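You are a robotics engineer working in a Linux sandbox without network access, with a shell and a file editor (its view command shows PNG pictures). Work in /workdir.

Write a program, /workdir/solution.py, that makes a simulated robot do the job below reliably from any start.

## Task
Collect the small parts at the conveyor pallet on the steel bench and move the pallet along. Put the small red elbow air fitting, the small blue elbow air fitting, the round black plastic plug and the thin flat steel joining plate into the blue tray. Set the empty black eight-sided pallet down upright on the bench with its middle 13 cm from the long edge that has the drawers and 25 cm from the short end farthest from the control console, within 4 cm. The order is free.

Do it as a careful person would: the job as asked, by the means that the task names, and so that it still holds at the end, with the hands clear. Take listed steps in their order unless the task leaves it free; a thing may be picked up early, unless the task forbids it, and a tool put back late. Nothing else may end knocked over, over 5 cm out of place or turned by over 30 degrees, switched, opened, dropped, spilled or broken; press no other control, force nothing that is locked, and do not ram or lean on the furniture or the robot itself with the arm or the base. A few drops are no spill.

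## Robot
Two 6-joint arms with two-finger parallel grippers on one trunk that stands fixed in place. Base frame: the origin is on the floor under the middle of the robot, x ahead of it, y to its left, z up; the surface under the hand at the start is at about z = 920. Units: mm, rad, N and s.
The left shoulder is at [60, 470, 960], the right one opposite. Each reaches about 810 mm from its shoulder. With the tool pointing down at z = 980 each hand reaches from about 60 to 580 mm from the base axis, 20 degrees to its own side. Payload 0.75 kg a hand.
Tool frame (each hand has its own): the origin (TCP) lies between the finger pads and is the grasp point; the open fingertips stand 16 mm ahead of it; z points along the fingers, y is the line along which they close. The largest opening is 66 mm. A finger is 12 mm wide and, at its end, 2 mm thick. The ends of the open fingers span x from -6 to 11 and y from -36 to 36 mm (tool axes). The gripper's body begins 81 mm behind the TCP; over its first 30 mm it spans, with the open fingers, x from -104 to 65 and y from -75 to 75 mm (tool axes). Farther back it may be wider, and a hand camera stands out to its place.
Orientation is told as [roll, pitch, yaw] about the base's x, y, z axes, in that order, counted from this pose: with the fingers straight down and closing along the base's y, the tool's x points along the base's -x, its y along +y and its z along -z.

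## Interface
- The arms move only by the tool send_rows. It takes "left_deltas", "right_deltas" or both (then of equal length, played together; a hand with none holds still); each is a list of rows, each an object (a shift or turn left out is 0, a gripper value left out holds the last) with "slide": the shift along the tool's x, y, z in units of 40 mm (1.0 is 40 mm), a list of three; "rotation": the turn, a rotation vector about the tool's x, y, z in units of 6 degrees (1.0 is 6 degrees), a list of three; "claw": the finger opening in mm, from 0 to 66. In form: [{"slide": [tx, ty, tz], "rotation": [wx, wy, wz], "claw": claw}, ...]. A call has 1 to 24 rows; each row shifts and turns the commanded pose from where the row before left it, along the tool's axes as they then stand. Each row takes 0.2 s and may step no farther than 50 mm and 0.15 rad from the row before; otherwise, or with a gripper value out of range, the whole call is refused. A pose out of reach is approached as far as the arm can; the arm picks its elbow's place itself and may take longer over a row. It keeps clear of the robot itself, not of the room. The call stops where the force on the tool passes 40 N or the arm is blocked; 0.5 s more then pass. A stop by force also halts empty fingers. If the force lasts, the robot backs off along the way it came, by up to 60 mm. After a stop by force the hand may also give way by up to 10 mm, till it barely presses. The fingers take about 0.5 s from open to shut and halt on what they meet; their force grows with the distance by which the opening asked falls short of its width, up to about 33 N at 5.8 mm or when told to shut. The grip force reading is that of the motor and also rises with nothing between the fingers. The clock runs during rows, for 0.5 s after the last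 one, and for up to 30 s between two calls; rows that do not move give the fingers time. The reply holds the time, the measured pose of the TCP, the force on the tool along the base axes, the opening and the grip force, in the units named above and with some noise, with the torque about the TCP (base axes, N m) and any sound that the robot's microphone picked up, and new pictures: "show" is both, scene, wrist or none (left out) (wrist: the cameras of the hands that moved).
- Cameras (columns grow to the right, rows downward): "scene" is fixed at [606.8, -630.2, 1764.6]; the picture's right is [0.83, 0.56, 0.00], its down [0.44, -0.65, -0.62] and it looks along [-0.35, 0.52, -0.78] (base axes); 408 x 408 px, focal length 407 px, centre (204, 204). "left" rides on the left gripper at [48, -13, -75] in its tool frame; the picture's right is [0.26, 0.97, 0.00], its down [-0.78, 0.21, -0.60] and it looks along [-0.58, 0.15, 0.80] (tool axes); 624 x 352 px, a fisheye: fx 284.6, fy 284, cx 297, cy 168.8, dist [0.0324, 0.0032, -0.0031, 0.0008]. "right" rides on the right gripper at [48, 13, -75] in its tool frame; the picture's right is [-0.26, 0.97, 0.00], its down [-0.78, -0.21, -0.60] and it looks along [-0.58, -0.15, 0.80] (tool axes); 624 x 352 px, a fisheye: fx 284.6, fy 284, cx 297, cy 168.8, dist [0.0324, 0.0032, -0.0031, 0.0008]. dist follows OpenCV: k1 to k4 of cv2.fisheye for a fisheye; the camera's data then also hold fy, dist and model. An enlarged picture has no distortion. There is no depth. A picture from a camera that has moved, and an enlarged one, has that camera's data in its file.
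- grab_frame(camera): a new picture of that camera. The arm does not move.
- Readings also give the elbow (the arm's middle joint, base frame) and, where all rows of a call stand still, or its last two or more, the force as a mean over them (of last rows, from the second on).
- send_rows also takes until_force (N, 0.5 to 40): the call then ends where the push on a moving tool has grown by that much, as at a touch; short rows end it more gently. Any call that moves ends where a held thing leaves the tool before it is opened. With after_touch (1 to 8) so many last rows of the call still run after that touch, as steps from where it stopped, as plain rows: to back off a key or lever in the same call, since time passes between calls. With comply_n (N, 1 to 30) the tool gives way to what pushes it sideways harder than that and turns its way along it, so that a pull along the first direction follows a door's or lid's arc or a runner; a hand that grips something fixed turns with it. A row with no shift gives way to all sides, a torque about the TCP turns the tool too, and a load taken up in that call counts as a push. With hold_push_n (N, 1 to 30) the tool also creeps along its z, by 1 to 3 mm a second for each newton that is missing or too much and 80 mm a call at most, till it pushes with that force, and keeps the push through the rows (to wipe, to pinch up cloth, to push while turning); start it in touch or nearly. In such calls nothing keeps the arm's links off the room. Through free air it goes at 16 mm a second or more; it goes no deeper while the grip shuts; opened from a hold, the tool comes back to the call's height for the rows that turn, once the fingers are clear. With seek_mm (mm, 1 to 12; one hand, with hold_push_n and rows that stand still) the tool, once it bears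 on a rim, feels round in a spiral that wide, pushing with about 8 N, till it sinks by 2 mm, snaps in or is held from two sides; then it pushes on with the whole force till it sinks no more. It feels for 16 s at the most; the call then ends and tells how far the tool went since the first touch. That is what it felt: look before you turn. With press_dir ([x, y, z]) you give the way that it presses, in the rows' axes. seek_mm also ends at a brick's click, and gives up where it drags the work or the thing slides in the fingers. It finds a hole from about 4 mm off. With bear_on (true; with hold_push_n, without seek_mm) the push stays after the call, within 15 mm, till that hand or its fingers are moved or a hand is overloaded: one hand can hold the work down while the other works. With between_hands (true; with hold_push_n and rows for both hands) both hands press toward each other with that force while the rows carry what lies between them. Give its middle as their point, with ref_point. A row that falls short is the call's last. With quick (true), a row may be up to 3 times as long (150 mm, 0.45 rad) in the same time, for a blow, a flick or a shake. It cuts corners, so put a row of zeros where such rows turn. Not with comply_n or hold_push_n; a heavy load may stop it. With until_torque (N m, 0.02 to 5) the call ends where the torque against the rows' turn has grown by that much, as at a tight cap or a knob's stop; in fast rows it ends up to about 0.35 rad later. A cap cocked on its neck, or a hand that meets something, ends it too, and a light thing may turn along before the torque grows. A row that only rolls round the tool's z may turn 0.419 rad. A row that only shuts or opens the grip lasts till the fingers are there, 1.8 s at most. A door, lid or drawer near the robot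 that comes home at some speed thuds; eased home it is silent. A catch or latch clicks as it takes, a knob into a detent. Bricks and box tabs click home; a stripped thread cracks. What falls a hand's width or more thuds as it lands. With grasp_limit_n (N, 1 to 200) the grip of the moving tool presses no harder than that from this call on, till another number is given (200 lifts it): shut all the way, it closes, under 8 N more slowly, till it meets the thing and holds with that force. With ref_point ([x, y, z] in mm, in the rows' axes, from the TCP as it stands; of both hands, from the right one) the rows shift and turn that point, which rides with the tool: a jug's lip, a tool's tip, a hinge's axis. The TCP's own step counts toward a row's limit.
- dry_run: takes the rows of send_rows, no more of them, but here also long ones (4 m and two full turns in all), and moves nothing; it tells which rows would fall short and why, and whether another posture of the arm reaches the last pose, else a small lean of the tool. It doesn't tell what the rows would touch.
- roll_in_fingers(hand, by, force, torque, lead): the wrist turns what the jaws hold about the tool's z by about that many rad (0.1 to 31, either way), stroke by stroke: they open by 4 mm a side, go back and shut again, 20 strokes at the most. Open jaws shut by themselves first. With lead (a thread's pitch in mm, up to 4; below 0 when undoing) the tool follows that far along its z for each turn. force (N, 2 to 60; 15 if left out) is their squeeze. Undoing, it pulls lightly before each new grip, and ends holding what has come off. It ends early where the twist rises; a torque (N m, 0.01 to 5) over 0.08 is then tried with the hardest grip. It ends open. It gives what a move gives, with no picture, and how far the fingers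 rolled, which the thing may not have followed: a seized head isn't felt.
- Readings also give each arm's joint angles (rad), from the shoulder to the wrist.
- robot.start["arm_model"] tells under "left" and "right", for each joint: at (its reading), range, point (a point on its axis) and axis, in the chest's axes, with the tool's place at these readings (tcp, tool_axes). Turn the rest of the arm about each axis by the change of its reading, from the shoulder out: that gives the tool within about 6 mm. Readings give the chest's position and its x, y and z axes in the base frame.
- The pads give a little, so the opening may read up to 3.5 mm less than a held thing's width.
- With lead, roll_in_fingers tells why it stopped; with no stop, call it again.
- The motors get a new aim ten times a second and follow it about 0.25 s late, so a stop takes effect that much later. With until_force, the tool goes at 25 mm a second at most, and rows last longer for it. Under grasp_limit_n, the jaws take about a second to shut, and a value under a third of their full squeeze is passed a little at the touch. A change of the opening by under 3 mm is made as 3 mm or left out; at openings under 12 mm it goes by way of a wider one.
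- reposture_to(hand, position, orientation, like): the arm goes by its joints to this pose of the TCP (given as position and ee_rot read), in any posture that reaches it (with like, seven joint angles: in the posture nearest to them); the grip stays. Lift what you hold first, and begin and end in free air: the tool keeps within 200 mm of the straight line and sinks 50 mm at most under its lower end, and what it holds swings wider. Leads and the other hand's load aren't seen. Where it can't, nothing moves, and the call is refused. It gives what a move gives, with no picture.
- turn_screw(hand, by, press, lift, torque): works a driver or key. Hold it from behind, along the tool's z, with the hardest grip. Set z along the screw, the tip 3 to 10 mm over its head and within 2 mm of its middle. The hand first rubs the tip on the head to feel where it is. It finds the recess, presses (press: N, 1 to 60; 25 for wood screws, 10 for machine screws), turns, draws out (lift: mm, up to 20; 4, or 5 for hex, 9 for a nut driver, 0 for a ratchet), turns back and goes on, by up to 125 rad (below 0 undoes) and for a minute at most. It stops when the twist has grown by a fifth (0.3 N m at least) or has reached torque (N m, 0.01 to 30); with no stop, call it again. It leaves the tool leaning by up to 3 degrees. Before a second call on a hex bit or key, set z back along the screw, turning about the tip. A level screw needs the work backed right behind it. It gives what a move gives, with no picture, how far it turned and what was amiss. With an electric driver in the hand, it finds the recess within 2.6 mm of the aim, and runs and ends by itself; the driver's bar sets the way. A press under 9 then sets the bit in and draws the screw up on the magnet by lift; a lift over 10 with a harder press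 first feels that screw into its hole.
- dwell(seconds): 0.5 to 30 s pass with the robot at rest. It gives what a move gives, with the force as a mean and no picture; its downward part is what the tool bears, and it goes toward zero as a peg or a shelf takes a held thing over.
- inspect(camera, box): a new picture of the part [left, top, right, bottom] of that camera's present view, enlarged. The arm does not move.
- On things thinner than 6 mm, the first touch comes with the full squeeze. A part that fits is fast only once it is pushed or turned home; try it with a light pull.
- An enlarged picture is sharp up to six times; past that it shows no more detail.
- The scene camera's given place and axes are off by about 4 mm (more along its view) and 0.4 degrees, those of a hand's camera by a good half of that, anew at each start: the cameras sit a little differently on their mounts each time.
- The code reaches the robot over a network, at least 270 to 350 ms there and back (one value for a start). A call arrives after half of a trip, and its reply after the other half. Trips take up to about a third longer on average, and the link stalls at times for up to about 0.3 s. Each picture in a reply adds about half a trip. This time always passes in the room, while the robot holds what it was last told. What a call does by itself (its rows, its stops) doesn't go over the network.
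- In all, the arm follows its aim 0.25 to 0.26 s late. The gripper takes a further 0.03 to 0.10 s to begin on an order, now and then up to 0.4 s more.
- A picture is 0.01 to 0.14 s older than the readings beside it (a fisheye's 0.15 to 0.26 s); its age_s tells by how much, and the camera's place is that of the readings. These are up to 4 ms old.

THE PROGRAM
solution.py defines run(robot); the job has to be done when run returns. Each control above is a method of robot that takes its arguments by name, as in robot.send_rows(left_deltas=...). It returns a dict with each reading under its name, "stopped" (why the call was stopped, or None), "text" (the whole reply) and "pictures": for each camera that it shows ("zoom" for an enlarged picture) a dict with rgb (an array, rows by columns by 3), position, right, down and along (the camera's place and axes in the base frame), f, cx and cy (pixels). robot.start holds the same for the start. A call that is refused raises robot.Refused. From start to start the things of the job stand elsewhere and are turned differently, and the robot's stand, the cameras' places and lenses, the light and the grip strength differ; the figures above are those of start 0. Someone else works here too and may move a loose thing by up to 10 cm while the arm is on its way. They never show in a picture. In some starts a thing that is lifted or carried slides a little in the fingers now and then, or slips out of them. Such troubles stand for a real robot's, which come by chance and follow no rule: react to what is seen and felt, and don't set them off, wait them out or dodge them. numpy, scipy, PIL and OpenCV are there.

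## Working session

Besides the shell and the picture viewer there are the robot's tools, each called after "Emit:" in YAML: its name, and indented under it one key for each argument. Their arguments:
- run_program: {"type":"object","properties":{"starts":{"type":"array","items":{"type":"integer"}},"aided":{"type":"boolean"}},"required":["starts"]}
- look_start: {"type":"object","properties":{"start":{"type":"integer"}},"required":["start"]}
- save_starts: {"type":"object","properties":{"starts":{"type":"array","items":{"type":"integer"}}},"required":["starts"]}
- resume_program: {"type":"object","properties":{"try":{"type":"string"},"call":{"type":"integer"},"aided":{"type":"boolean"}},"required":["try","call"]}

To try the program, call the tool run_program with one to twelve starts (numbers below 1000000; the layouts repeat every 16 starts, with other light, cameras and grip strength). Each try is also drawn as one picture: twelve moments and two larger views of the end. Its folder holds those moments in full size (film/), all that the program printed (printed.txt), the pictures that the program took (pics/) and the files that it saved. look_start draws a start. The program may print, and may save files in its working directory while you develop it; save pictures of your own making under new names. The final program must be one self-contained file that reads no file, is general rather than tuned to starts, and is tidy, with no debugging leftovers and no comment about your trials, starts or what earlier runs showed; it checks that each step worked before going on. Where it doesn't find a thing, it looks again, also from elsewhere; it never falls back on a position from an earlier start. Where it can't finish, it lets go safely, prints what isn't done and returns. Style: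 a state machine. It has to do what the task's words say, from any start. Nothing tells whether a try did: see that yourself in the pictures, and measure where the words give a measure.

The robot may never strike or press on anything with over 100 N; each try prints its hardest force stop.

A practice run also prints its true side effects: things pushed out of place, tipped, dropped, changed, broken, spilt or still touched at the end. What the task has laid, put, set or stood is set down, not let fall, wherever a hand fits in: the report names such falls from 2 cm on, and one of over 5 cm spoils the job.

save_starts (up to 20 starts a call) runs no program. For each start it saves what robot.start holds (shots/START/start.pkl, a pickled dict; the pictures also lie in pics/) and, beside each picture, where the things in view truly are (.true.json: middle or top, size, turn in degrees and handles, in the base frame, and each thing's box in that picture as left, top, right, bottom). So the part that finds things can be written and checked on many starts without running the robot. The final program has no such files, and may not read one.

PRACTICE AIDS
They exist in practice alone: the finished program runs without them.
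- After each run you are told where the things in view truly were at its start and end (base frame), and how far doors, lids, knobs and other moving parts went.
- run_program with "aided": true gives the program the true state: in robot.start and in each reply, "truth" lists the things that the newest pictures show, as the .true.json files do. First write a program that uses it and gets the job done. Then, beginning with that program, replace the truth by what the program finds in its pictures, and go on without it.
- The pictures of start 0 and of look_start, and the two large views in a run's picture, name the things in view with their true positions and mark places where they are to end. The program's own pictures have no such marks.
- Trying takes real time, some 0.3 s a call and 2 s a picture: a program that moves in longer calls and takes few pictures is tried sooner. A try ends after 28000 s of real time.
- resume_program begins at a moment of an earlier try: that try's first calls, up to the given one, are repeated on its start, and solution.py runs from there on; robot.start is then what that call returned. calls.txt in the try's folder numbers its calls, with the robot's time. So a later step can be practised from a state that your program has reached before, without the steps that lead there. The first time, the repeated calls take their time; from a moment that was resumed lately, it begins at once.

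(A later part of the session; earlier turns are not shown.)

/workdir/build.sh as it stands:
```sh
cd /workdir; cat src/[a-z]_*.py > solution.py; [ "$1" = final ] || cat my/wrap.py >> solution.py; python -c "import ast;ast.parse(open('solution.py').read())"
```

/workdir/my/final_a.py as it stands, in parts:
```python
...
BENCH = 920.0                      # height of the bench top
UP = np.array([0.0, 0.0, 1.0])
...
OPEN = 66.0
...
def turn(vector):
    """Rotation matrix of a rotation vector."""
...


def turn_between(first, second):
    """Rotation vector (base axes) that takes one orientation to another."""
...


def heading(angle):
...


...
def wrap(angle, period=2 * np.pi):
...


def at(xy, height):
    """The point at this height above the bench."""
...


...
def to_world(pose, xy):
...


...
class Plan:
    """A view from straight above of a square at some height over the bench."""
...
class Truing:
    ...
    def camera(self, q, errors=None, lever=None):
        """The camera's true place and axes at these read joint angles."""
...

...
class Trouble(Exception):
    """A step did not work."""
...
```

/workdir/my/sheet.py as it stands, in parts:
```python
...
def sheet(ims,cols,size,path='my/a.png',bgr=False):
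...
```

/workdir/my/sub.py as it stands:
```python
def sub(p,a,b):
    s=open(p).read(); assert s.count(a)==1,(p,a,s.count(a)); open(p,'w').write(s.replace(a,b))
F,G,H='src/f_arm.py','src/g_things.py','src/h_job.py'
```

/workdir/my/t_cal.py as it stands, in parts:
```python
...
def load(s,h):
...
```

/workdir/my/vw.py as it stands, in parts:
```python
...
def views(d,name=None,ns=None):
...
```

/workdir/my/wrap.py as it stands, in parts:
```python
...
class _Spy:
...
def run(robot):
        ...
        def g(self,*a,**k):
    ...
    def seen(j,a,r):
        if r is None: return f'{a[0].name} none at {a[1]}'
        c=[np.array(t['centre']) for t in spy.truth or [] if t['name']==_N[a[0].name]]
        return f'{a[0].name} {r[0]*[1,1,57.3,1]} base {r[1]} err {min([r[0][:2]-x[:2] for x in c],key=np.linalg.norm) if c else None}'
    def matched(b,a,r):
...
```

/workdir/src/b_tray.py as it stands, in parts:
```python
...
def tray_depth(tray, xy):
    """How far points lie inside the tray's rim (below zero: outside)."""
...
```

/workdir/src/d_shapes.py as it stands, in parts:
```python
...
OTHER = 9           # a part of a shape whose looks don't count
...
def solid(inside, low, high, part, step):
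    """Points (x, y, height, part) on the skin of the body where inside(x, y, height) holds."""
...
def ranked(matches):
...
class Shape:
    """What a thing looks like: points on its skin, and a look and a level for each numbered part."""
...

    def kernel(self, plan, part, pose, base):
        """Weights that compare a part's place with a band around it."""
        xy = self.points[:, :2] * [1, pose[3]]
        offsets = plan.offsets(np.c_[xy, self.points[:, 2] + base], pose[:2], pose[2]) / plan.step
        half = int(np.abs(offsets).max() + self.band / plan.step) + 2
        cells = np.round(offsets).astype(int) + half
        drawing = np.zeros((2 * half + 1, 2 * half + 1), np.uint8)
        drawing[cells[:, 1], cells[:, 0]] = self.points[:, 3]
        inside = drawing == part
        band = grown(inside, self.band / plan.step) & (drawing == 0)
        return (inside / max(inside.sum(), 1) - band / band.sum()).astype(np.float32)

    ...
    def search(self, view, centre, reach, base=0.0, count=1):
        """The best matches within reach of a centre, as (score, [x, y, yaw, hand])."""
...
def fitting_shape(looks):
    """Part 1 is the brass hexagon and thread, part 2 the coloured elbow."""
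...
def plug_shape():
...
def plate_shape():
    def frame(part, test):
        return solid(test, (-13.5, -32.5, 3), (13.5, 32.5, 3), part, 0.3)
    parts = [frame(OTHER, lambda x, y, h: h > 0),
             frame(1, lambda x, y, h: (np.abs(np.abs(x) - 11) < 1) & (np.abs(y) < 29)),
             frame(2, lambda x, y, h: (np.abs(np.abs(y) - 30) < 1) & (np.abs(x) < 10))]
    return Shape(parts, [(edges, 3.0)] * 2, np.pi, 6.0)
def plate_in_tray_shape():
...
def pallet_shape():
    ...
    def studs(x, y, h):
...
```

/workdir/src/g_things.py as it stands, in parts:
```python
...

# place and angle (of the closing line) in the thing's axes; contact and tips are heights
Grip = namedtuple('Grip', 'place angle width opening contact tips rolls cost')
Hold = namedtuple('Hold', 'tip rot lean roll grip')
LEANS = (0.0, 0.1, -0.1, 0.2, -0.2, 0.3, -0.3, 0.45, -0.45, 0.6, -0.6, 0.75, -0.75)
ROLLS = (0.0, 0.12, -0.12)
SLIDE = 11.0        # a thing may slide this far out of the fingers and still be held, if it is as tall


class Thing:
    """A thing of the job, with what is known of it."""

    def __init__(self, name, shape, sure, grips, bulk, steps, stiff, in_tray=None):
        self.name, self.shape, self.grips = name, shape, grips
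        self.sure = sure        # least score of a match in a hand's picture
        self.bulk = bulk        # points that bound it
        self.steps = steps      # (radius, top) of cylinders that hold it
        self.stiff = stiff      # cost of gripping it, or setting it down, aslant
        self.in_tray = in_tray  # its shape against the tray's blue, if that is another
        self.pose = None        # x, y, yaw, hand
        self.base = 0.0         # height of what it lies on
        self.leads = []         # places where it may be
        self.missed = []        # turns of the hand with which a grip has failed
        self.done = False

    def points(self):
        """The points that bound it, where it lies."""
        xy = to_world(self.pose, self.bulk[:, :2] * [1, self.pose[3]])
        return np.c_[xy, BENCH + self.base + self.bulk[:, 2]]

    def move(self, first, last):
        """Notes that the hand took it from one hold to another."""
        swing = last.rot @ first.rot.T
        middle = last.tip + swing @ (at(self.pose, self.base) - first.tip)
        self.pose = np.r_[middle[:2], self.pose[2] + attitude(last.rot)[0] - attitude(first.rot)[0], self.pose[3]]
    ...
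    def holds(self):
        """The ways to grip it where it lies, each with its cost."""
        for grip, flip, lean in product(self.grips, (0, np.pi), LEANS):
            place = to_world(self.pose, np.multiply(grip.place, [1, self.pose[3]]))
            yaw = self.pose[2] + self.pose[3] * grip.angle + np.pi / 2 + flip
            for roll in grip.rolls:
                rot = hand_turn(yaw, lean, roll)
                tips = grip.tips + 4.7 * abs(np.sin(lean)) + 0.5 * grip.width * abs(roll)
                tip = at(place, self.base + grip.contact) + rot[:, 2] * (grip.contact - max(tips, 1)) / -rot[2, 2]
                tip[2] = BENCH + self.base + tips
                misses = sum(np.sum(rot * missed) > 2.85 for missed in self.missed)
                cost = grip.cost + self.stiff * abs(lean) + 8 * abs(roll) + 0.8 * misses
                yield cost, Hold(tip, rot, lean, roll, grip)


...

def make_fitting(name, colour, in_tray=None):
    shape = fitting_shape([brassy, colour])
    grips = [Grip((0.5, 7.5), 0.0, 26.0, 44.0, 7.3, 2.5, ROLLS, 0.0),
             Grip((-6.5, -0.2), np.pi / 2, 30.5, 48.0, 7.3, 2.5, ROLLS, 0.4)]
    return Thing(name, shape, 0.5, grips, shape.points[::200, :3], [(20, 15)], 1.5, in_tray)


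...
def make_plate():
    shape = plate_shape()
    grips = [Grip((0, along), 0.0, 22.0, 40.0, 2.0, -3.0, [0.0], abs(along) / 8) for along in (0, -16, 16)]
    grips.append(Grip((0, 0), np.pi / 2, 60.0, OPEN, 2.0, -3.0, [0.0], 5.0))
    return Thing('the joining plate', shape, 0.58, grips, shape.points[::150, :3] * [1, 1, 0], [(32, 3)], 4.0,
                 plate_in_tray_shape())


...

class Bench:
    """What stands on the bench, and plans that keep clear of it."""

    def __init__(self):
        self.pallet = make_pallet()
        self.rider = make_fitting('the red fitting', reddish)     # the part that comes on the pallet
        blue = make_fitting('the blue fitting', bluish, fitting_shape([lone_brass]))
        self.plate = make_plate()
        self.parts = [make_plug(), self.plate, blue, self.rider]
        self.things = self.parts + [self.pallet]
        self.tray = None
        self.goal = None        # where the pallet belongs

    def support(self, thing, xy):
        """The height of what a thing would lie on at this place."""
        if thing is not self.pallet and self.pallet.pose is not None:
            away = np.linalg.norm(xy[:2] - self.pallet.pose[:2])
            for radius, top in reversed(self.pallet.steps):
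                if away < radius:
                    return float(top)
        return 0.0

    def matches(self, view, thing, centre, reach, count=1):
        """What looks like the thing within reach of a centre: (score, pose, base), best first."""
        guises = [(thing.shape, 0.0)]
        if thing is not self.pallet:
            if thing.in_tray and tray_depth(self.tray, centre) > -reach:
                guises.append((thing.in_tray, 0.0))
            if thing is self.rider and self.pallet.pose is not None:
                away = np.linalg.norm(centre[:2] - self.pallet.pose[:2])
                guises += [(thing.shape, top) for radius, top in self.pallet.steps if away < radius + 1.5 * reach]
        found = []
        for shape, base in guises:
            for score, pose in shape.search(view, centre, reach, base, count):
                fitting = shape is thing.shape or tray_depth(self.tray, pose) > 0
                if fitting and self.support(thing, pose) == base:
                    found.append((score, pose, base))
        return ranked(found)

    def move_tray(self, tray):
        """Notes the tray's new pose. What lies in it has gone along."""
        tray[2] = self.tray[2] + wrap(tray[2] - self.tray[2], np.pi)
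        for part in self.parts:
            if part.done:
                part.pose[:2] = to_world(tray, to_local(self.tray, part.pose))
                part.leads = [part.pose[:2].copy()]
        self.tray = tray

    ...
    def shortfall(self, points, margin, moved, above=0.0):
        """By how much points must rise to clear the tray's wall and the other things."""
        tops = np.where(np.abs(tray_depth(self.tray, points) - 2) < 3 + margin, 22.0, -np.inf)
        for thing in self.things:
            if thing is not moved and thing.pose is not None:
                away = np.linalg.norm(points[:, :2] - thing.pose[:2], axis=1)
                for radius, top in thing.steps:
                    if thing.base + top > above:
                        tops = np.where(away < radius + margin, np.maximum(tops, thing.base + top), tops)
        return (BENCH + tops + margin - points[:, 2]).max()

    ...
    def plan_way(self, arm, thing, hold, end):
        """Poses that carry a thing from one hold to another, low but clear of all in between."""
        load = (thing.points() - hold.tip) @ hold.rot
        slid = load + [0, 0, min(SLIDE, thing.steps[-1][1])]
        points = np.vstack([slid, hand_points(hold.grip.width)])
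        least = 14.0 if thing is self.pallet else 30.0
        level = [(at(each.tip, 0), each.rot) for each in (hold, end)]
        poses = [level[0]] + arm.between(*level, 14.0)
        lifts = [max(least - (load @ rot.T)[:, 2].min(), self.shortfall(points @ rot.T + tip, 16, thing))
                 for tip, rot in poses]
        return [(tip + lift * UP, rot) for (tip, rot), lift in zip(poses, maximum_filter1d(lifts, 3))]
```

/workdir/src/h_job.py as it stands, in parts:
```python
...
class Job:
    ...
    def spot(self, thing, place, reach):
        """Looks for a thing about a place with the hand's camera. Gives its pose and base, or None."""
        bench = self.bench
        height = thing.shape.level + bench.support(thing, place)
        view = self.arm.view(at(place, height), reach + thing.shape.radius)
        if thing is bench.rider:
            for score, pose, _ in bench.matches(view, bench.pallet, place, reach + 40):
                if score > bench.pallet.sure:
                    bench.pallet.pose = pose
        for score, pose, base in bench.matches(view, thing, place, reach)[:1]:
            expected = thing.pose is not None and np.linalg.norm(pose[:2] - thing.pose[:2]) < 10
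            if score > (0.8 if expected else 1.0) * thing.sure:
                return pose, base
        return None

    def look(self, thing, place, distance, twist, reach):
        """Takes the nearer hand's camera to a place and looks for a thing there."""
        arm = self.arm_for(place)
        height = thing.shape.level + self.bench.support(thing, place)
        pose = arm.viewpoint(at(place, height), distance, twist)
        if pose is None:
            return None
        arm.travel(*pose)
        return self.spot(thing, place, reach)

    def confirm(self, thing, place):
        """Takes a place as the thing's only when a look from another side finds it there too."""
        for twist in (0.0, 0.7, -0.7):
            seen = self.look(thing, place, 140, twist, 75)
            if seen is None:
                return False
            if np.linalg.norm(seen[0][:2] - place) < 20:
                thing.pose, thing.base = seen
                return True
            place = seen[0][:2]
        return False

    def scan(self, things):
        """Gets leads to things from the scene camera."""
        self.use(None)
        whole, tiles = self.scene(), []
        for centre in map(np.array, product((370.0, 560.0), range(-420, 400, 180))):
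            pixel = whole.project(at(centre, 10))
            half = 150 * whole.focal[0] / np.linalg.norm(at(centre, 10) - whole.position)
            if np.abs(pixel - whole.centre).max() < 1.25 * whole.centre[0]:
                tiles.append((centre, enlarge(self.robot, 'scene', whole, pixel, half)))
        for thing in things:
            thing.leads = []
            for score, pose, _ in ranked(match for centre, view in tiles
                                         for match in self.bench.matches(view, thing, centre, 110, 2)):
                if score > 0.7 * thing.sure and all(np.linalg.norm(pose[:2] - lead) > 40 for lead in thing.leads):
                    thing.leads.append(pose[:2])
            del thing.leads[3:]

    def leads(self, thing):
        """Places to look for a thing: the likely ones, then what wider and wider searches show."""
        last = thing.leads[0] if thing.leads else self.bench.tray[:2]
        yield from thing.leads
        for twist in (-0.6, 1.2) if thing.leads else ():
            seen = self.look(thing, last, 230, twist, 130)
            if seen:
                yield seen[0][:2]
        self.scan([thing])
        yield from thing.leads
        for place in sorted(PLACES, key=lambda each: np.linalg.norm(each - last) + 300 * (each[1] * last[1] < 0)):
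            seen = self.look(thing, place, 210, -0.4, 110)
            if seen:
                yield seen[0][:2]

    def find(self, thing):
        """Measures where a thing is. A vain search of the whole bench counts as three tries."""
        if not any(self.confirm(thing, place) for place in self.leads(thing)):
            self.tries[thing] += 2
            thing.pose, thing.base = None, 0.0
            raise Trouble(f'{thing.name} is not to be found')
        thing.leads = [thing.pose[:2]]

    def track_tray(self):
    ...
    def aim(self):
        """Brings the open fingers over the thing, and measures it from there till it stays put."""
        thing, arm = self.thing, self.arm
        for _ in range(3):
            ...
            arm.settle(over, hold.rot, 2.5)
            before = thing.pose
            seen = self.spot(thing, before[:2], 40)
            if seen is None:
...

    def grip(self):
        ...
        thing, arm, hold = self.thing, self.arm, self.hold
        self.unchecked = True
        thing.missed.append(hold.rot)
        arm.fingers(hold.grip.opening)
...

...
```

View /workdir/my/a.png

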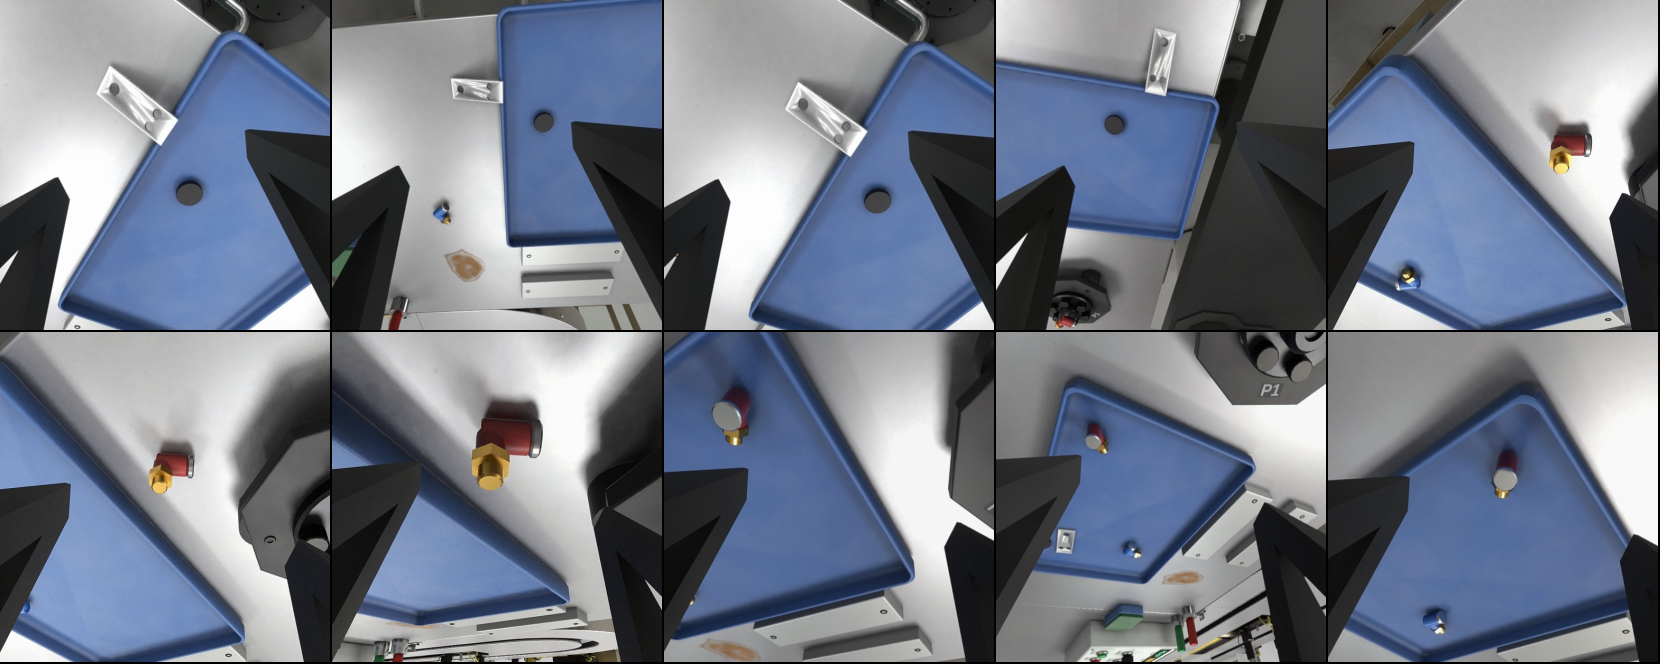

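```bash
cd /workdir; cp -r src /tmp/src_before_guise; cat > /tmp/e3.py <<'E'
exec(open('my/sub.py').read())
D='src/d_shapes.py'
sub(D,'''    def kernel(self, plan, part, pose, base):''','''    def tipped(self, vector):
        """The same thing tipped by a rotation vector, and set on the bench again."""
        points = self.points.copy()
        points[:, :3] = (points[:, :3] - self.level * UP) @ turn(vector).T
        points[:, 2] += self.points[:, 2].min() - points[:, 2].min()
        looks = [(look, points[points[:, 3] == part, 2].mean()) for part, (look, _) in enumerate(self.looks, 1)]
        return Shape([points], looks, 2 * np.pi, self.band)

    def kernel(self, plan, part, pose, base):''')
s=open(G).read()
a=s.index('# place and angle (of the closing line)'); b=s.index('    def points(self):')
s=s[:a]+'''# place and angle (of the closing line) in the thing's axes; contact and tips are heights
Grip = namedtuple('Grip', 'place angle width opening contact tips rolls cost')
Hold = namedtuple('Hold', 'tip rot lean roll grip')
# One way for a thing to lie and look. bulk: points that bound it; steps: radius and top of cylinders
# that hold it; depths: between which, from the tray's rim, it occurs; fallen: it does only after a fall.
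Guise = namedtuple('Guise', 'shape grips bulk steps depths fallen', defaults=[(-np.inf, np.inf), False])
Match = namedtuple('Match', 'score pose base guise')
IN_TRAY = (0.0, np.inf)
LEANS = (0.0, 0.1, -0.1, 0.2, -0.2, 0.3, -0.3, 0.45, -0.45, 0.6, -0.6, 0.75, -0.75)
ROLLS = (0.0, 0.12, -0.12)
SLIDE = 8.0         # room for a thing that slides out of the fingers, by half its height at most


class Thing:
    """A thing of the job, with what is known of it."""

    def __init__(self, name, guises, sure, stiff):
        self.name, self.guises = name, guises
        self.sure = sure        # least score of a match in a hand's picture
        self.stiff = stiff      # cost of gripping it, or setting it down, aslant
        self.pose = None        # x, y, yaw, hand
        self.base = 0.0         # height of what it lies on
        self.guise = guises[0]
        self.leads = []         # places where it may be
        self.missed = []        # turns of the hand with which a grip has failed
        self.handled = self.done = False

    def place(self, match):
        """Takes a match in a picture as how it lies."""
        _, self.pose, self.base, self.guise = match
        self.leads = [self.pose[:2].copy()]

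'''+s[b:]
a=s.index('def make_fitting('); b=s.index('class Bench:')
s=s[:a]+'''def make_fitting(name, colour, look_in_tray=None):
    """It lies on its side, or stands with its thread or its collar up."""
    def grip(place, angle, width, cost):
        return Grip(place, angle, width, width + 18, 7.3, 2.5, ROLLS, cost)
    shape = fitting_shape([brassy, colour])
    grips = [grip((0.5, 7.5), 0.0, 26.0, 0.0), grip((-6.5, -0.2), np.pi / 2, 30.5, 0.4)]
    guises = [Guise(shape, grips, shape.points[::200, :3], [(20, 15)])]
    for axis, grips in (([1, 0, 0], [grip((-1, 0), np.pi / 2, 13.5, 0.0), grip((0, 0), 0.0, 27.0, 0.8)]),
                        ([0, 1, 0], [grip((0, 5), 0.0, 14.5, 0.0), grip((0, 0), np.pi / 2, 30.5, 0.8)])):
        standing = shape.tipped(np.multiply(axis, -np.pi / 2))
        guises.append(Guise(standing, grips, standing.points[::200, :3], [(17, 31)], fallen=True))
    if look_in_tray:
        guises.append(guises[0]._replace(shape=fitting_shape([look_in_tray]), depths=IN_TRAY))
    return Thing(name, guises, 0.5, 1.5)


def make_plug():
    shape = plug_shape()
    grips = [Grip((0, 0), angle, 23.3, 42.0, 3.0, -1.5, ROLLS, 0.0) for angle in np.arange(0, np.pi, 0.2)]
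    return Thing('the plastic plug', [Guise(shape, grips, shape.points[::150, :3], [(13, 6)])], 0.68, 3.0)


def make_plate():
    """It lies flat, or leans on the tray's wall."""
    shape = plate_shape()
    grips = [Grip((0, along), 0.0, 22.0, 40.0, 2.0, -3.0, [0.0], abs(along) / 8) for along in (0, -16, 16)]
    grips.append(Grip((0, 0), np.pi / 2, 60.0, OPEN, 2.0, -3.0, [0.0], 5.0))
    flat = Guise(shape, grips, shape.points[::150, :3] - 3 * UP, [(32, 3)])
    guises = [flat, flat._replace(shape=plate_in_tray_shape(), depths=IN_TRAY)]
    for tilt in (0.36, 0.52):
        leaning = shape.tipped([tilt, 0, 0])
        grips = [Grip((0, along), 0.0, 22.0, 40.0, 2 + (30 + along) * tilt, 1.0, [0.0], -along / 12)
                 for along in (-4, -10, -16)]
        guises.append(Guise(leaning, grips, leaning.points[::150, :3] - 4 * UP, [(32, 30)], (-36, 5), True))
    return Thing('the joining plate', guises, 0.58, 4.0)


def make_pallet():
    """It is gripped by its boss, whose coned top leads the barely open fingers in between the studs."""
    grips = [Grip((0, 0), np.radians(angle), 34.0, 37.0, 49.5, 45.0, [0.0], 0.0) for angle in (45, 105, 165)]
    bulk = np.array([np.r_[77 * heading(angle), 0] for angle in np.arange(0, 2 * np.pi, 0.2)])
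    return Thing('the pallet', [Guise(pallet_shape(), grips, bulk, [(76, 30), (42, 52), (17, 64)])], 0.33, 5.0)


'''+s[b:]
a=s.index('    def matches(self'); b=s.index('    def move_tray(')
s=s[:a]+'''    def matches(self, view, thing, centre, reach, count=1):
        """What looks like the thing within reach of a centre, best first."""
        bases, far = [0.0], 1.5 * reach
        if thing is self.rider and self.pallet.pose is not None:
            away = np.linalg.norm(centre[:2] - self.pallet.pose[:2])
            bases += [top for radius, top in self.pallet.guise.steps if away < radius + far]
        found = []
        for guise, base in product(thing.guises, bases):
            least, most = guise.depths
            if (thing.handled or not guise.fallen) and least - far < tray_depth(self.tray, centre) < most + far:
                found += [Match(score, pose, base, guise)
                          for score, pose in guise.shape.search(view, centre, reach, base, count)
                          if least < tray_depth(self.tray, pose) < most and self.support(thing, pose) == base]
        return ranked(found)

'''+s[b:]
open(G,'w').write(s)
sub(G,'''        xy = to_world(self.pose, self.bulk[:, :2] * [1, self.pose[3]])
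        return np.c_[xy, BENCH + self.base + self.bulk[:, 2]]''','''        bulk = self.guise.bulk
        return np.c_[to_world(self.pose, bulk[:, :2] * [1, self.pose[3]]), BENCH + self.base + bulk[:, 2]]''')
sub(G,'product(self.grips, (0, np.pi), LEANS)','product(self.guise.grips, (0, np.pi), LEANS)')
sub(G,"bluish, fitting_shape([lone_brass]))","bluish, lone_brass)")
sub(G,"reversed(self.pallet.steps)","reversed(self.pallet.guise.steps)")
sub(G,"for radius, top in thing.steps:","for radius, top in thing.guise.steps:")
sub(G,"min(SLIDE, thing.steps[-1][1])","min(SLIDE, thing.guise.steps[-1][1] / 2)")
sub(H,'''        """Looks for a thing about a place with the hand's camera. Gives its pose and base, or None."""
        bench = self.bench
        height = thing.shape.level + bench.support(thing, place)
        view = self.arm.view(at(place, height), reach + thing.shape.radius)
        if thing is bench.rider:
            for score, pose, _ in bench.matches(view, bench.pallet, place, reach + 40):
                if score > bench.pallet.sure:
                    bench.pallet.pose = pose
        for score, pose, base in bench.matches(view, thing, place, reach)[:1]:
            expected = thing.pose is not None and np.linalg.norm(pose[:2] - thing.pose[:2]) < 10
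            if score > (0.8 if expected else 1.0) * thing.sure:
                return pose, base
        return None
''','''        """Looks for a thing about a place with the hand's camera. Gives the match, or None."""
        bench, shape = self.bench, thing.guise.shape
        view = self.arm.view(at(place, shape.level + bench.support(thing, place)), reach + shape.radius)
        if thing is bench.rider:
            for match in bench.matches(view, bench.pallet, place, reach + 40):
                if match.score > bench.pallet.sure:
                    bench.pallet.place(match)
        for match in bench.matches(view, thing, place, reach)[:1]:
            expected = thing.pose is not None and np.linalg.norm(match.pose[:2] - thing.pose[:2]) < 10
            if match.score > (0.8 if expected else 1.0) * thing.sure:
                return match
        return None
''')
sub(H,"height = thing.shape.level + self.bench.support(thing, place)","height = thing.guise.shape.level + self.bench.support(thing, place)")
sub(H,'''            if np.linalg.norm(seen[0][:2] - place) < 20:
                thing.pose, thing.base = seen
                return True
            place = seen[0][:2]''','''            if np.linalg.norm(seen.pose[:2] - place) < 20:
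                thing.place(seen)
                return True
            place = seen.pose[:2]''')
sub(H,'''            for score, pose, _ in ranked(match for centre, view in tiles
                                         for match in self.bench.matches(view, thing, centre, 110, 2)):''','''            for score, pose, _, _ in ranked(match for centre, view in tiles
                                            for match in self.bench.matches(view, thing, centre, 110, 2)):''')
s=open(H).read(); s=s.replace('yield seen[0][:2]','yield seen.pose[:2]'); open(H,'w').write(s)
sub(H,'''            raise Trouble(f'{thing.name} is not to be found')
        thing.leads = [thing.pose[:2]]
''','''            raise Trouble(f'{thing.name} is not to be found')
''')
sub(H,'''            before = thing.pose
            seen = self.spot(thing, before[:2], 40)''','''            seen = self.spot(thing, thing.pose[:2], 40)''')
sub(H,'''            thing.pose, thing.base = seen
            thing.leads = [thing.pose[:2]]
            same = [each for _, each in thing.holds()
                    if each.grip is hold.grip and (each.lean, each.roll) == (hold.lean, hold.roll)]
            self.hold = min(same, key=lambda each: np.linalg.norm(turn_between(each.rot, hold.rot)))
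            if (np.linalg.norm(self.hold.tip - hold.tip) < 9
                    and np.linalg.norm(turn_between(self.hold.rot, hold.rot)) < 0.2):
                return self.grip
''','''            thing.place(seen)
            for _, each in thing.holds():
                if ((each.grip[:3], each.lean, each.roll) == (hold.grip[:3], hold.lean, hold.roll)
                        and np.linalg.norm(each.tip - hold.tip) < 9
                        and np.linalg.norm(turn_between(each.rot, hold.rot)) < 0.2):
                    self.hold = each
                    return self.grip
''')
sub(H,'''        self.unchecked = True
        thing.missed''','''        self.unchecked = thing.handled = True
        thing.missed''')
W='my/wrap.py'
sub(W,"return f'{a[0].name} {r[0]*[1,1,57.3,1]} base {r[1]} err {min([r[0][:2]-x[:2] for x in c],key=np.linalg.norm) if c else None}'","return f'{a[0].name} {r.pose*[1,1,57.3,1]} base {r.base} guise {[g is r.guise for g in a[0].guises].index(True)} err {min([r.pose[:2]-x[:2] for x in c],key=np.linalg.norm) if c else None}'")
E
python /tmp/e3.py; cat > my/t_guise.py <<'E'
exec(open('my/vw.py').read().split("if __name__")[0])
from multiprocessing import Pool
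b=Bench(); TH={t.name:t for t in b.things}
def job(d):
    out=[]
    for w in views(d,sys.argv[2]):
        m=w.meta; t=TH[m['name']]
        if m['reach']>80: continue
        r=[g.shape.search(w,m['centre'],m['reach'],0.0,1) for g in t.guises]
        sc=[float(x[0][0]) if x else 0 for x in r]
        odd=max(s for s,g in zip(sc,t.guises) if g.fallen); us=max(s for s,g in zip(sc,t.guises) if not g.fallen)
        k=int(np.argmax(sc))
        if max(sc)>0.45: out.append((d,m['n'],m['name'],m['reach'],np.round(sc,2).tolist(),odd-us,(r[k][0][1]*[1,1,57.3,1]).round().tolist(),Plan(w,r[k][0][1],40,8,0.5).rgb if odd>us-0.03 else None))
    return out
cv2.setNumThreads(1)
with Pool(4) as p: R=sum(p.map(job,[x[:-10] for x in sorted(glob.glob(sys.argv[1]+"/views.pkl"))]),[])
pickle.dump(R,open('/tmp/R.pkl','wb'))
print(len(R),np.percentile([r[5] for r in R],[5,25,50,75,90]))
O=[r for r in R if r[7] is not None]
for r in O[:60]: print(r[0][5:],*r[1:5],r[6])
sheet([r[7] for r in O][:60],10,(160,160))
E
nproc; time python my/t_guise.py 'runs/02*' plate
```

```text
2
48 [-0.3 -0.2 -0.1  0.   0.1]
021_start1178 262 the joining plate 75 [0.64, 0.53, 0.72, 0.65] [296.0, -233.0, 132.0, 1.0]
021_start1178 319 the joining plate 75 [0.75, 0.81, 0.89, 0.89] [295.0, -131.0, 6.0, 1.0]
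021_start1178 716 the joining plate 75 [0.5, 0.81, 0.86, 0.83] [296.0, -129.0, 6.0, 1.0]
021_start1263 117 the joining plate 75 [0.81, 0.44, 0.78, 0.76] [420.0, -220.0, 63.0, 1.0]
021_start1263 463 the joining plate 75 [0.6, 0.82, 0.79, 0.68] [390.0, -96.0, 90.0, 1.0]
021_start412 245 the joining plate 75 [0.54, 0.58, 0.71, 0.67] [405.0, -169.0, 256.0, 1.0]
021_start412 751 the joining plate 75 [0.54, 0.59, 0.72, 0.71] [404.0, -169.0, 256.0, 1.0]
021_start413 263 the joining plate 75 [0.5, 0.45, 0.69, 0.56] [319.0, -227.0, -2.0, 1.0]
021_start413 275 the joining plate 75 [0.55, 0.48, 0.7, 0.66] [319.0, -228.0, -2.0, 1.0]
021_start413 294 the joining plate 75 [0.53, 0.37, 0.69, 0.64] [319.0, -228.0, -2.0, 1.0]
021_start413 396 the joining plate 75 [0.53, 0.5, 0.66, 0.62] [319.0, -228.0, -2.0, 1.0]
021_start413 431 the joining plate 75 [0.53, 0.49, 0.65, 0.61] [319.0, -228.0, -2.0, 1.0]
021_start414 546 the joining plate 75 [0.67, 0.79, 0.87, 0.67] [422.0, -162.0, 12.0, 1.0]
021_start414 936 the joining plate 75 [0.66, 0.79, 0.86, 0.66] [421.0, -162.0, 12.0, 1.0]
021_start416 440 the joining plate 40 [0.64, 0.46, 0.63, 0.57] [438.0, -268.0, 80.0, 1.0]
021_start416 476 the joining plate 75 [0.79, 0.82, 0.8, 0.64] [434.0, -173.0, 36.0, 1.0]<string>:117: RuntimeWarning: invalid value encountered in divide

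real	0m55.390s
user	1m44.621s
sys	0m0.636s
```

View /workdir/my/a.png

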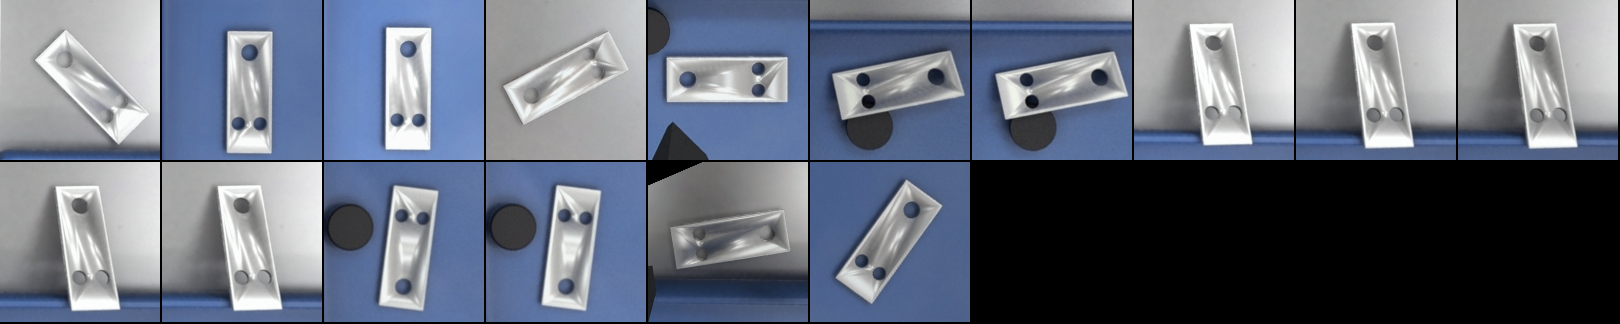

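```bash
cd /workdir; cat > /tmp/e4.py <<'E'
exec(open('my/sub.py').read())
D='src/d_shapes.py'
sub(D,'''    def frame(part, test):
        return solid(test, (-13.5, -32.5, 3), (13.5, 32.5, 3), part, 0.3)
    parts = [frame(OTHER, lambda x, y, h: h > 0),
             frame(1, lambda x, y, h: (np.abs(np.abs(x) - 11) < 1) & (np.abs(y) < 29)),
             frame(2, lambda x, y, h: (np.abs(np.abs(y) - 30) < 1) & (np.abs(x) < 10))]''','''    def frame(part, height, test):
        return solid(test, (-13.5, -32.5, height), (13.5, 32.5, height), part, 0.3)
    parts = [frame(OTHER, 2, lambda x, y, h: h > 0),
             frame(1, 3, lambda x, y, h: (np.abs(np.abs(x) - 11) < 1) & (np.abs(y) < 29)),
             frame(2, 3, lambda x, y, h: (np.abs(np.abs(y) - 30) < 1) & (np.abs(x) < 10))]''')
sub(D,"band / band.sum()","band / max(band.sum(), 1)")
sub(G,"shape.points[::150, :3] - 3 * UP, [(32, 3)]","shape.points[::150, :3] * [1, 1, 0], [(32, 3)]")
sub(G,"leaning.points[::150, :3] - 4 * UP, [(32, 30)], (-36, 5), True))","leaning.points[::150, :3] - 2 * UP, [(32, 30)], OVER_RIM, True))")
sub(G,"IN_TRAY = (0.0, np.inf)","IN_TRAY, OVER_RIM = (10.0, np.inf), (1.0, 33.0)")
sub(G,"depths: between which, from the tray's rim, it occurs; fallen: it does only after a fall.","depths: how far into the tray it must reach; fallen: it lies so only after a fall.")
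sub(G,'''class Thing:
    """A thing''','''def bounds(pose, base, guise):
    """The points that bound a thing that lies so."""
    return np.c_[to_world(pose, guise.bulk[:, :2] * [1, pose[3]]), BENCH + base + guise.bulk[:, 2]]


class Thing:
    """A thing''')
sub(G,'''        """The points that bound it, where it lies."""
        bulk = self.guise.bulk
        return np.c_[to_world(self.pose, bulk[:, :2] * [1, self.pose[3]]), BENCH + self.base + bulk[:, 2]]''','''        return bounds(self.pose, self.base, self.guise)''')
sub(G,'''            if (thing.handled or not guise.fallen) and least - far < tray_depth(self.tray, centre) < most + far:
                found += [Match(score, pose, base, guise)
                          for score, pose in guise.shape.search(view, centre, reach, base, count)
                          if least < tray_depth(self.tray, pose) < most and self.support(thing, pose) == base]
''','''            if (guise.fallen and not thing.handled) or tray_depth(self.tray, centre) + far < least:
                continue
            for score, pose in guise.shape.search(view, centre, reach, base, count):
                depth = tray_depth(self.tray, bounds(pose, base, guise)).max()
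                if least < depth < most and self.support(thing, pose) == base:
                    found.append(Match(score, pose, base, guise))
''')
E
python /tmp/e4.py; sed -i 's/Pool(4)/Pool(2)/' my/t_guise.py; python my/t_guise.py 'runs/021_start413' plate; time python my/t_guise.py 'runs/0[12][138]*' fitting
```

```text
13 [-0.3 -0.2 -0.1  0.1  0.2]
021_start413 263 the joining plate 75 [0.51, 0.45, 0.7, 0.56] [319.0, -228.0, -2.0, 1.0]
021_start413 275 the joining plate 75 [0.56, 0.48, 0.7, 0.66] [319.0, -228.0, -2.0, 1.0]
021_start413 294 the joining plate 75 [0.54, 0.37, 0.69, 0.62] [319.0, -228.0, -2.0, 1.0]
021_start413 396 the joining plate 75 [0.53, 0.5, 0.67, 0.62] [320.0, -227.0, -2.0, 1.0]
021_start413 431 the joining plate 75 [0.54, 0.49, 0.66, 0.6] [319.0, -228.0, -2.0, 1.0]
301 [-0.5 -0.3 -0.2 -0.1  0.1]
011_start100 295 the red fitting 40 [0.41, 0.46, 0.37] [402.0, 127.0, 302.0, 1.0]
011_start117 262 the red fitting 75 [0.43, 0.48, 0.44] [424.0, 121.0, 26.0, 1.0]
011_start117 266 the red fitting 40 [0.43, 0.51, 0.43] [392.0, 118.0, 70.0, 1.0]
011_start134 271 the red fitting 40 [0.42, 0.48, 0.37] [487.0, 127.0, 48.0, 1.0]
011_start151 273 the red fitting 75 [0.47, 0.51, 0.4] [481.0, 216.0, 256.0, 1.0]
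011_start151 277 the red fitting 40 [0.41, 0.51, 0.42] [476.0, 240.0, 210.0, 1.0]
011_start169 222 the blue fitting 75 [0.85, 0.63, 0.83, 0.82] [467.0, -306.0, 14.0, 1.0]
011_start169 284 the red fitting 75 [0.51, 0.45, 0.49] [428.0, 180.0, 254.0, 1.0]
011_start169 288 the red fitting 40 [0.39, 0.5, 0.34] [424.0, 203.0, 340.0, 1.0]
011_start30 255 the red fitting 75 [0.44, 0.45, 0.4] [542.0, 196.0, 18.0, 1.0]
011_start43 307 the red fitting 75 [0.44, 0.48, 0.44] [492.0, 193.0, 34.0, 1.0]
011_start43 311 the red fitting 40 [0.42, 0.49, 0.38] [491.0, 192.0, 42.0, 1.0]
011_start66 281 the red fitting 75 [0.48, 0.54, 0.46] [368.0, 142.0, 36.0, 1.0]
011_start66 285 the red fitting 40 [0.42, 0.52, 0.36] [345.0, 137.0, 74.0, 1.0]
011_start66 330 the red fitting 75 [0.76, 0.49, 0.74] [379.0, -30.0, 32.0, 1.0]
011_start83 288 the red fitting 75 [0.42, 0.47, 0.41] [443.0, 72.0, 18.0, 1.0]
011_start83 292 the red fitting 40 [0.42, 0.47, 0.36] [449.0, 96.0, 60.0, 1.0]
013_start402 289 the red fitting 75 [0.46, 0.53, 0.44] [368.0, 142.0, 34.0, 1.0]
013_start402 293 the red fitting 40 [0.43, 0.51, 0.44] [345.0, 135.0, 78.0, 1.0]
013_start403 283 the red fitting 40 [0.42, 0.47, 0.38] [452.0, 97.0, 60.0, 1.0]
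013_start405 281 the red fitting 75 [0.45, 0.47, 0.43] [413.0, 121.0, 50.0, 1.0]
013_start405 285 the red fitting 75 [0.45, 0.46, 0.45] [424.0, 137.0, 50.0, 1.0]
013_start405 289 the red fitting 40 [0.43, 0.54, 0.39] [392.0, 120.0, 64.0, 1.0]
018_start406 320 the red fitting 40 [0.42, 0.48, 0.36] [485.0, 126.0, 46.0, 1.0]
018_start407 327 the red fitting 75 [0.48, 0.5, 0.4] [483.0, 215.0, 252.0, 1.0]
018_start407 331 the red fitting 40 [0.42, 0.52, 0.39] [475.0, 239.0, 216.0, 1.0]
018_start409 214 the blue fitting 75 [0.87, 0.63, 0.85, 0.86] [466.0, -306.0, 12.0, 1.0]
018_start409 273 the red fitting 40 [0.41, 0.5, 0.34] [423.0, 203.0, 340.0, 1.0]
018_start410 282 the red fitting 75 [0.51, 0.39, 0.48] [445.0, 224.0, 258.0, 1.0]
018_start410 286 the red fitting 40 [0.4, 0.49, 0.34] [440.0, 244.0, 344.0, 1.0]
018_start411 287 the red fitting 75 [0.42, 0.49, 0.43] [490.0, 196.0, 36.0, 1.0]
018_start411 290 the red fitting 75 [0.47, 0.5, 0.47] [493.0, 208.0, 44.0, 1.0]
018_start411 294 the red fitting 40 [0.43, 0.48, 0.39] [490.0, 192.0, 44.0, 1.0]
021_start1178 346 the blue fitting 40 [0.84, 0.56, 0.84, 0.82] [395.0, -402.0, 308.0, 1.0]
021_start1178 557 the red fitting 40 [0.4, 0.51, 0.33] [435.0, 244.0, 340.0, 1.0]
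021_start1263 645 the red fitting 75 [0.89, 0.6, 0.87] [408.0, 123.0, 6.0, -1.0]
021_start412 328 the red fitting 75 [0.53, 0.83, 0.53] [450.0, 63.0, 56.0, 1.0]
021_start412 333 the red fitting 75 [0.43, 0.74, 0.43] [451.0, 63.0, 56.0, 1.0]
021_start412 346 the red fitting 75 [0.6, 0.86, 0.53] [451.0, 63.0, 56.0, 1.0]
021_start412 355 the red fitting 40 [0.51, 0.7, 0.5] [451.0, 63.0, 56.0, 1.0]
021_start412 360 the red fitting 40 [0.54, 0.65, 0.61] [451.0, 64.0, 58.0, 1.0]
021_start412 365 the red fitting 40 [0.5, 0.9, 0.63] [453.0, 64.0, 56.0, 1.0]
021_start412 372 the red fitting 75 [0.57, 0.87, 0.54] [451.0, 63.0, 56.0, 1.0]
021_start412 376 the red fitting 40 [0.51, 0.7, 0.5] [450.0, 64.0, 52.0, 1.0]
021_start412 381 the red fitting 40 [0.49, 0.85, 0.6] [452.0, 64.0, 58.0, 1.0]
021_start412 386 the red fitting 40 [0.52, 0.75, 0.53] [451.0, 63.0, 58.0, 1.0]
021_start412 393 the red fitting 75 [0.61, 0.84, 0.52] [451.0, 63.0, 56.0, 1.0]
021_start412 399 the red fitting 40 [0.51, 0.72, 0.5] [450.0, 64.0, 52.0, 1.0]
021_start412 405 the red fitting 40 [0.55, 0.63, 0.61] [451.0, 65.0, 54.0, 1.0]
021_start412 411 the red fitting 40 [0.5, 0.9, 0.63] [452.0, 64.0, 58.0, 1.0]
021_start412 418 the red fitting 75 [0.57, 0.87, 0.54] [451.0, 63.0, 56.0, 1.0]
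021_start412 422 the red fitting 40 [0.51, 0.71, 0.5] [451.0, 64.0, 56.0, 1.0]
021_start412 427 the red fitting 40 [0.54, 0.63, 0.62] [452.0, 65.0, 56.0, 1.0]
021_start412 432 the red fitting 40 [0.5, 0.89, 0.62] [453.0, 64.0, 54.0, 1.0]
021_start412 439 the red fitting 75 [0.57, 0.87, 0.54] [451.0, 63.0, 56.0, 1.0]
021_start412 444 the red fitting 40 [0.5, 0.7, 0.5] [450.0, 63.0, 52.0, 1.0]
021_start412 449 the red fitting 40 [0.53, 0.66, 0.61] [452.0, 65.0, 56.0, 1.0]
021_start412 454 the red fitting 40 [0.49, 0.89, 0.63] [453.0, 64.0, 58.0, 1.0]
021_start413 106 the red fitting 75 [0.47, 0.5, 0.35] [453.0, 194.0, 270.0, 1.0]
021_start413 595 the red fitting 75 [0.47, 0.47, 0.38] [450.0, 193.0, 162.0, 1.0]
real	7m29.893s
user	14m1.020s
sys	0m4.403s
```

View /workdir/my/a.png

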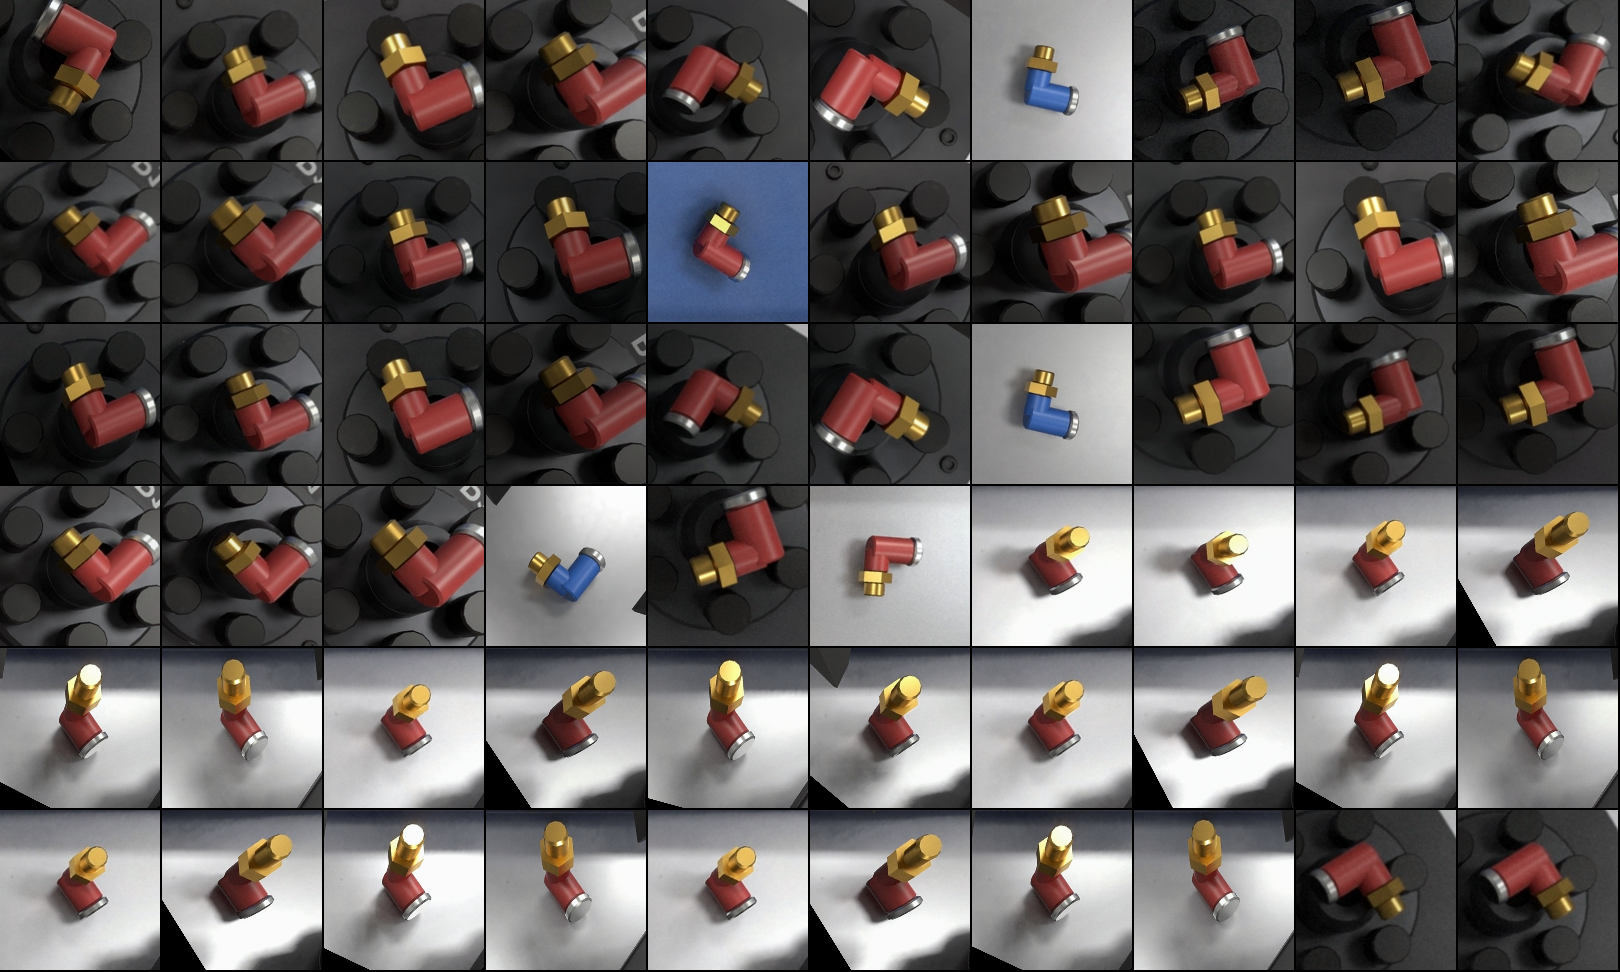

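```bash
cd /workdir; python - <<'E'
import pickle
R=pickle.load(open('/tmp/R.pkl','rb'))
for r in R:
    if '021_start414' in r[0] or ('021_start412' in r[0] and 'blue' in r[2]): print(r[0][5:],*r[1:5],r[6])
E
grep -n "fitting" runs/021_start414/printed.txt | head; cat runs/021_start414/printed.txt | tail -20 | cut -c1-300
```

```text
021_start412 112 the blue fitting 75 [0.85, 0.45, 0.56, 0.83] [560.0, -392.0, 238.0, 1.0]
021_start412 252 the blue fitting 75 [0.85, 0.47, 0.55, 0.83] [560.0, -392.0, 240.0, 1.0]
021_start412 256 the blue fitting 40 [0.86, 0.54, 0.58, 0.81] [560.0, -391.0, 240.0, 1.0]
021_start412 284 the blue fitting 75 [0.44, 0.22, 0.33, 0.77] [490.0, -165.0, 302.0, -1.0]
021_start412 287 the blue fitting 75 [0.27, 0.23, 0.32, 0.71] [483.0, -152.0, 120.0, 1.0]
021_start412 759 the blue fitting 75 [0.27, 0.0, 0.31, 0.78] [490.0, -165.0, 300.0, -1.0]
021_start414 105 the red fitting 75 [0.42, 0.47, 0.39] [542.0, 196.0, 18.0, 1.0]
021_start414 110 the blue fitting 75 [0.83, 0.55, 0.65, 0.8] [536.0, -310.0, 102.0, 1.0]
021_start414 554 the blue fitting 75 [0.82, 0.54, 0.64, 0.79] [536.0, -310.0, 102.0, 1.0]
021_start414 559 the blue fitting 40 [0.78, 0.43, 0.57, 0.75] [535.0, -310.0, 98.0, 1.0]
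021_start414 581 the blue fitting 75 [0.33, 0.31, 0.35, 0.45] [528.0, -159.0, 270.0, -1.0]
021_start414 591 the blue fitting 75 [0.21, 0.0, 0.0, 0.51] [529.0, -144.0, 86.0, 1.0]
021_start414 601 the red fitting 75 [0.43, 0.46, 0.4] [545.0, 194.0, 20.0, 1.0]
021_start414 944 the blue fitting 75 [0.22, 0.15, 0.18, 0.55] [529.0, -144.0, 86.0, 1.0]
7:carry: dropped the blue fitting at depth 13
8:carry: dropped the red fitting at depth 20
9:search: the red fitting is not to be found
10:search: the red fitting is not to be found
17:Not done: the plastic plug, the red fitting, the pallet
aim: the plastic plug is no longer there
carry: dropped the plastic plug at depth 19
search: the plastic plug is not to be found
search: the plastic plug is not to be found
carry: dropped the joining plate at depth -16
aim: the joining plate is no longer there
carry: dropped the blue fitting at depth 13
carry: dropped the red fitting at depth 20
search: the red fitting is not to be found
search: the red fitting is not to be found
search: the pallet is not empty
search: the pallet is not empty
search: the pallet is not empty
search: the pallet is not empty
search: the pallet is not empty
search: the pallet is not empty
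Not done: the plastic plug, the red fitting, the pallet
calls 950 t 1777 cpu 352
```

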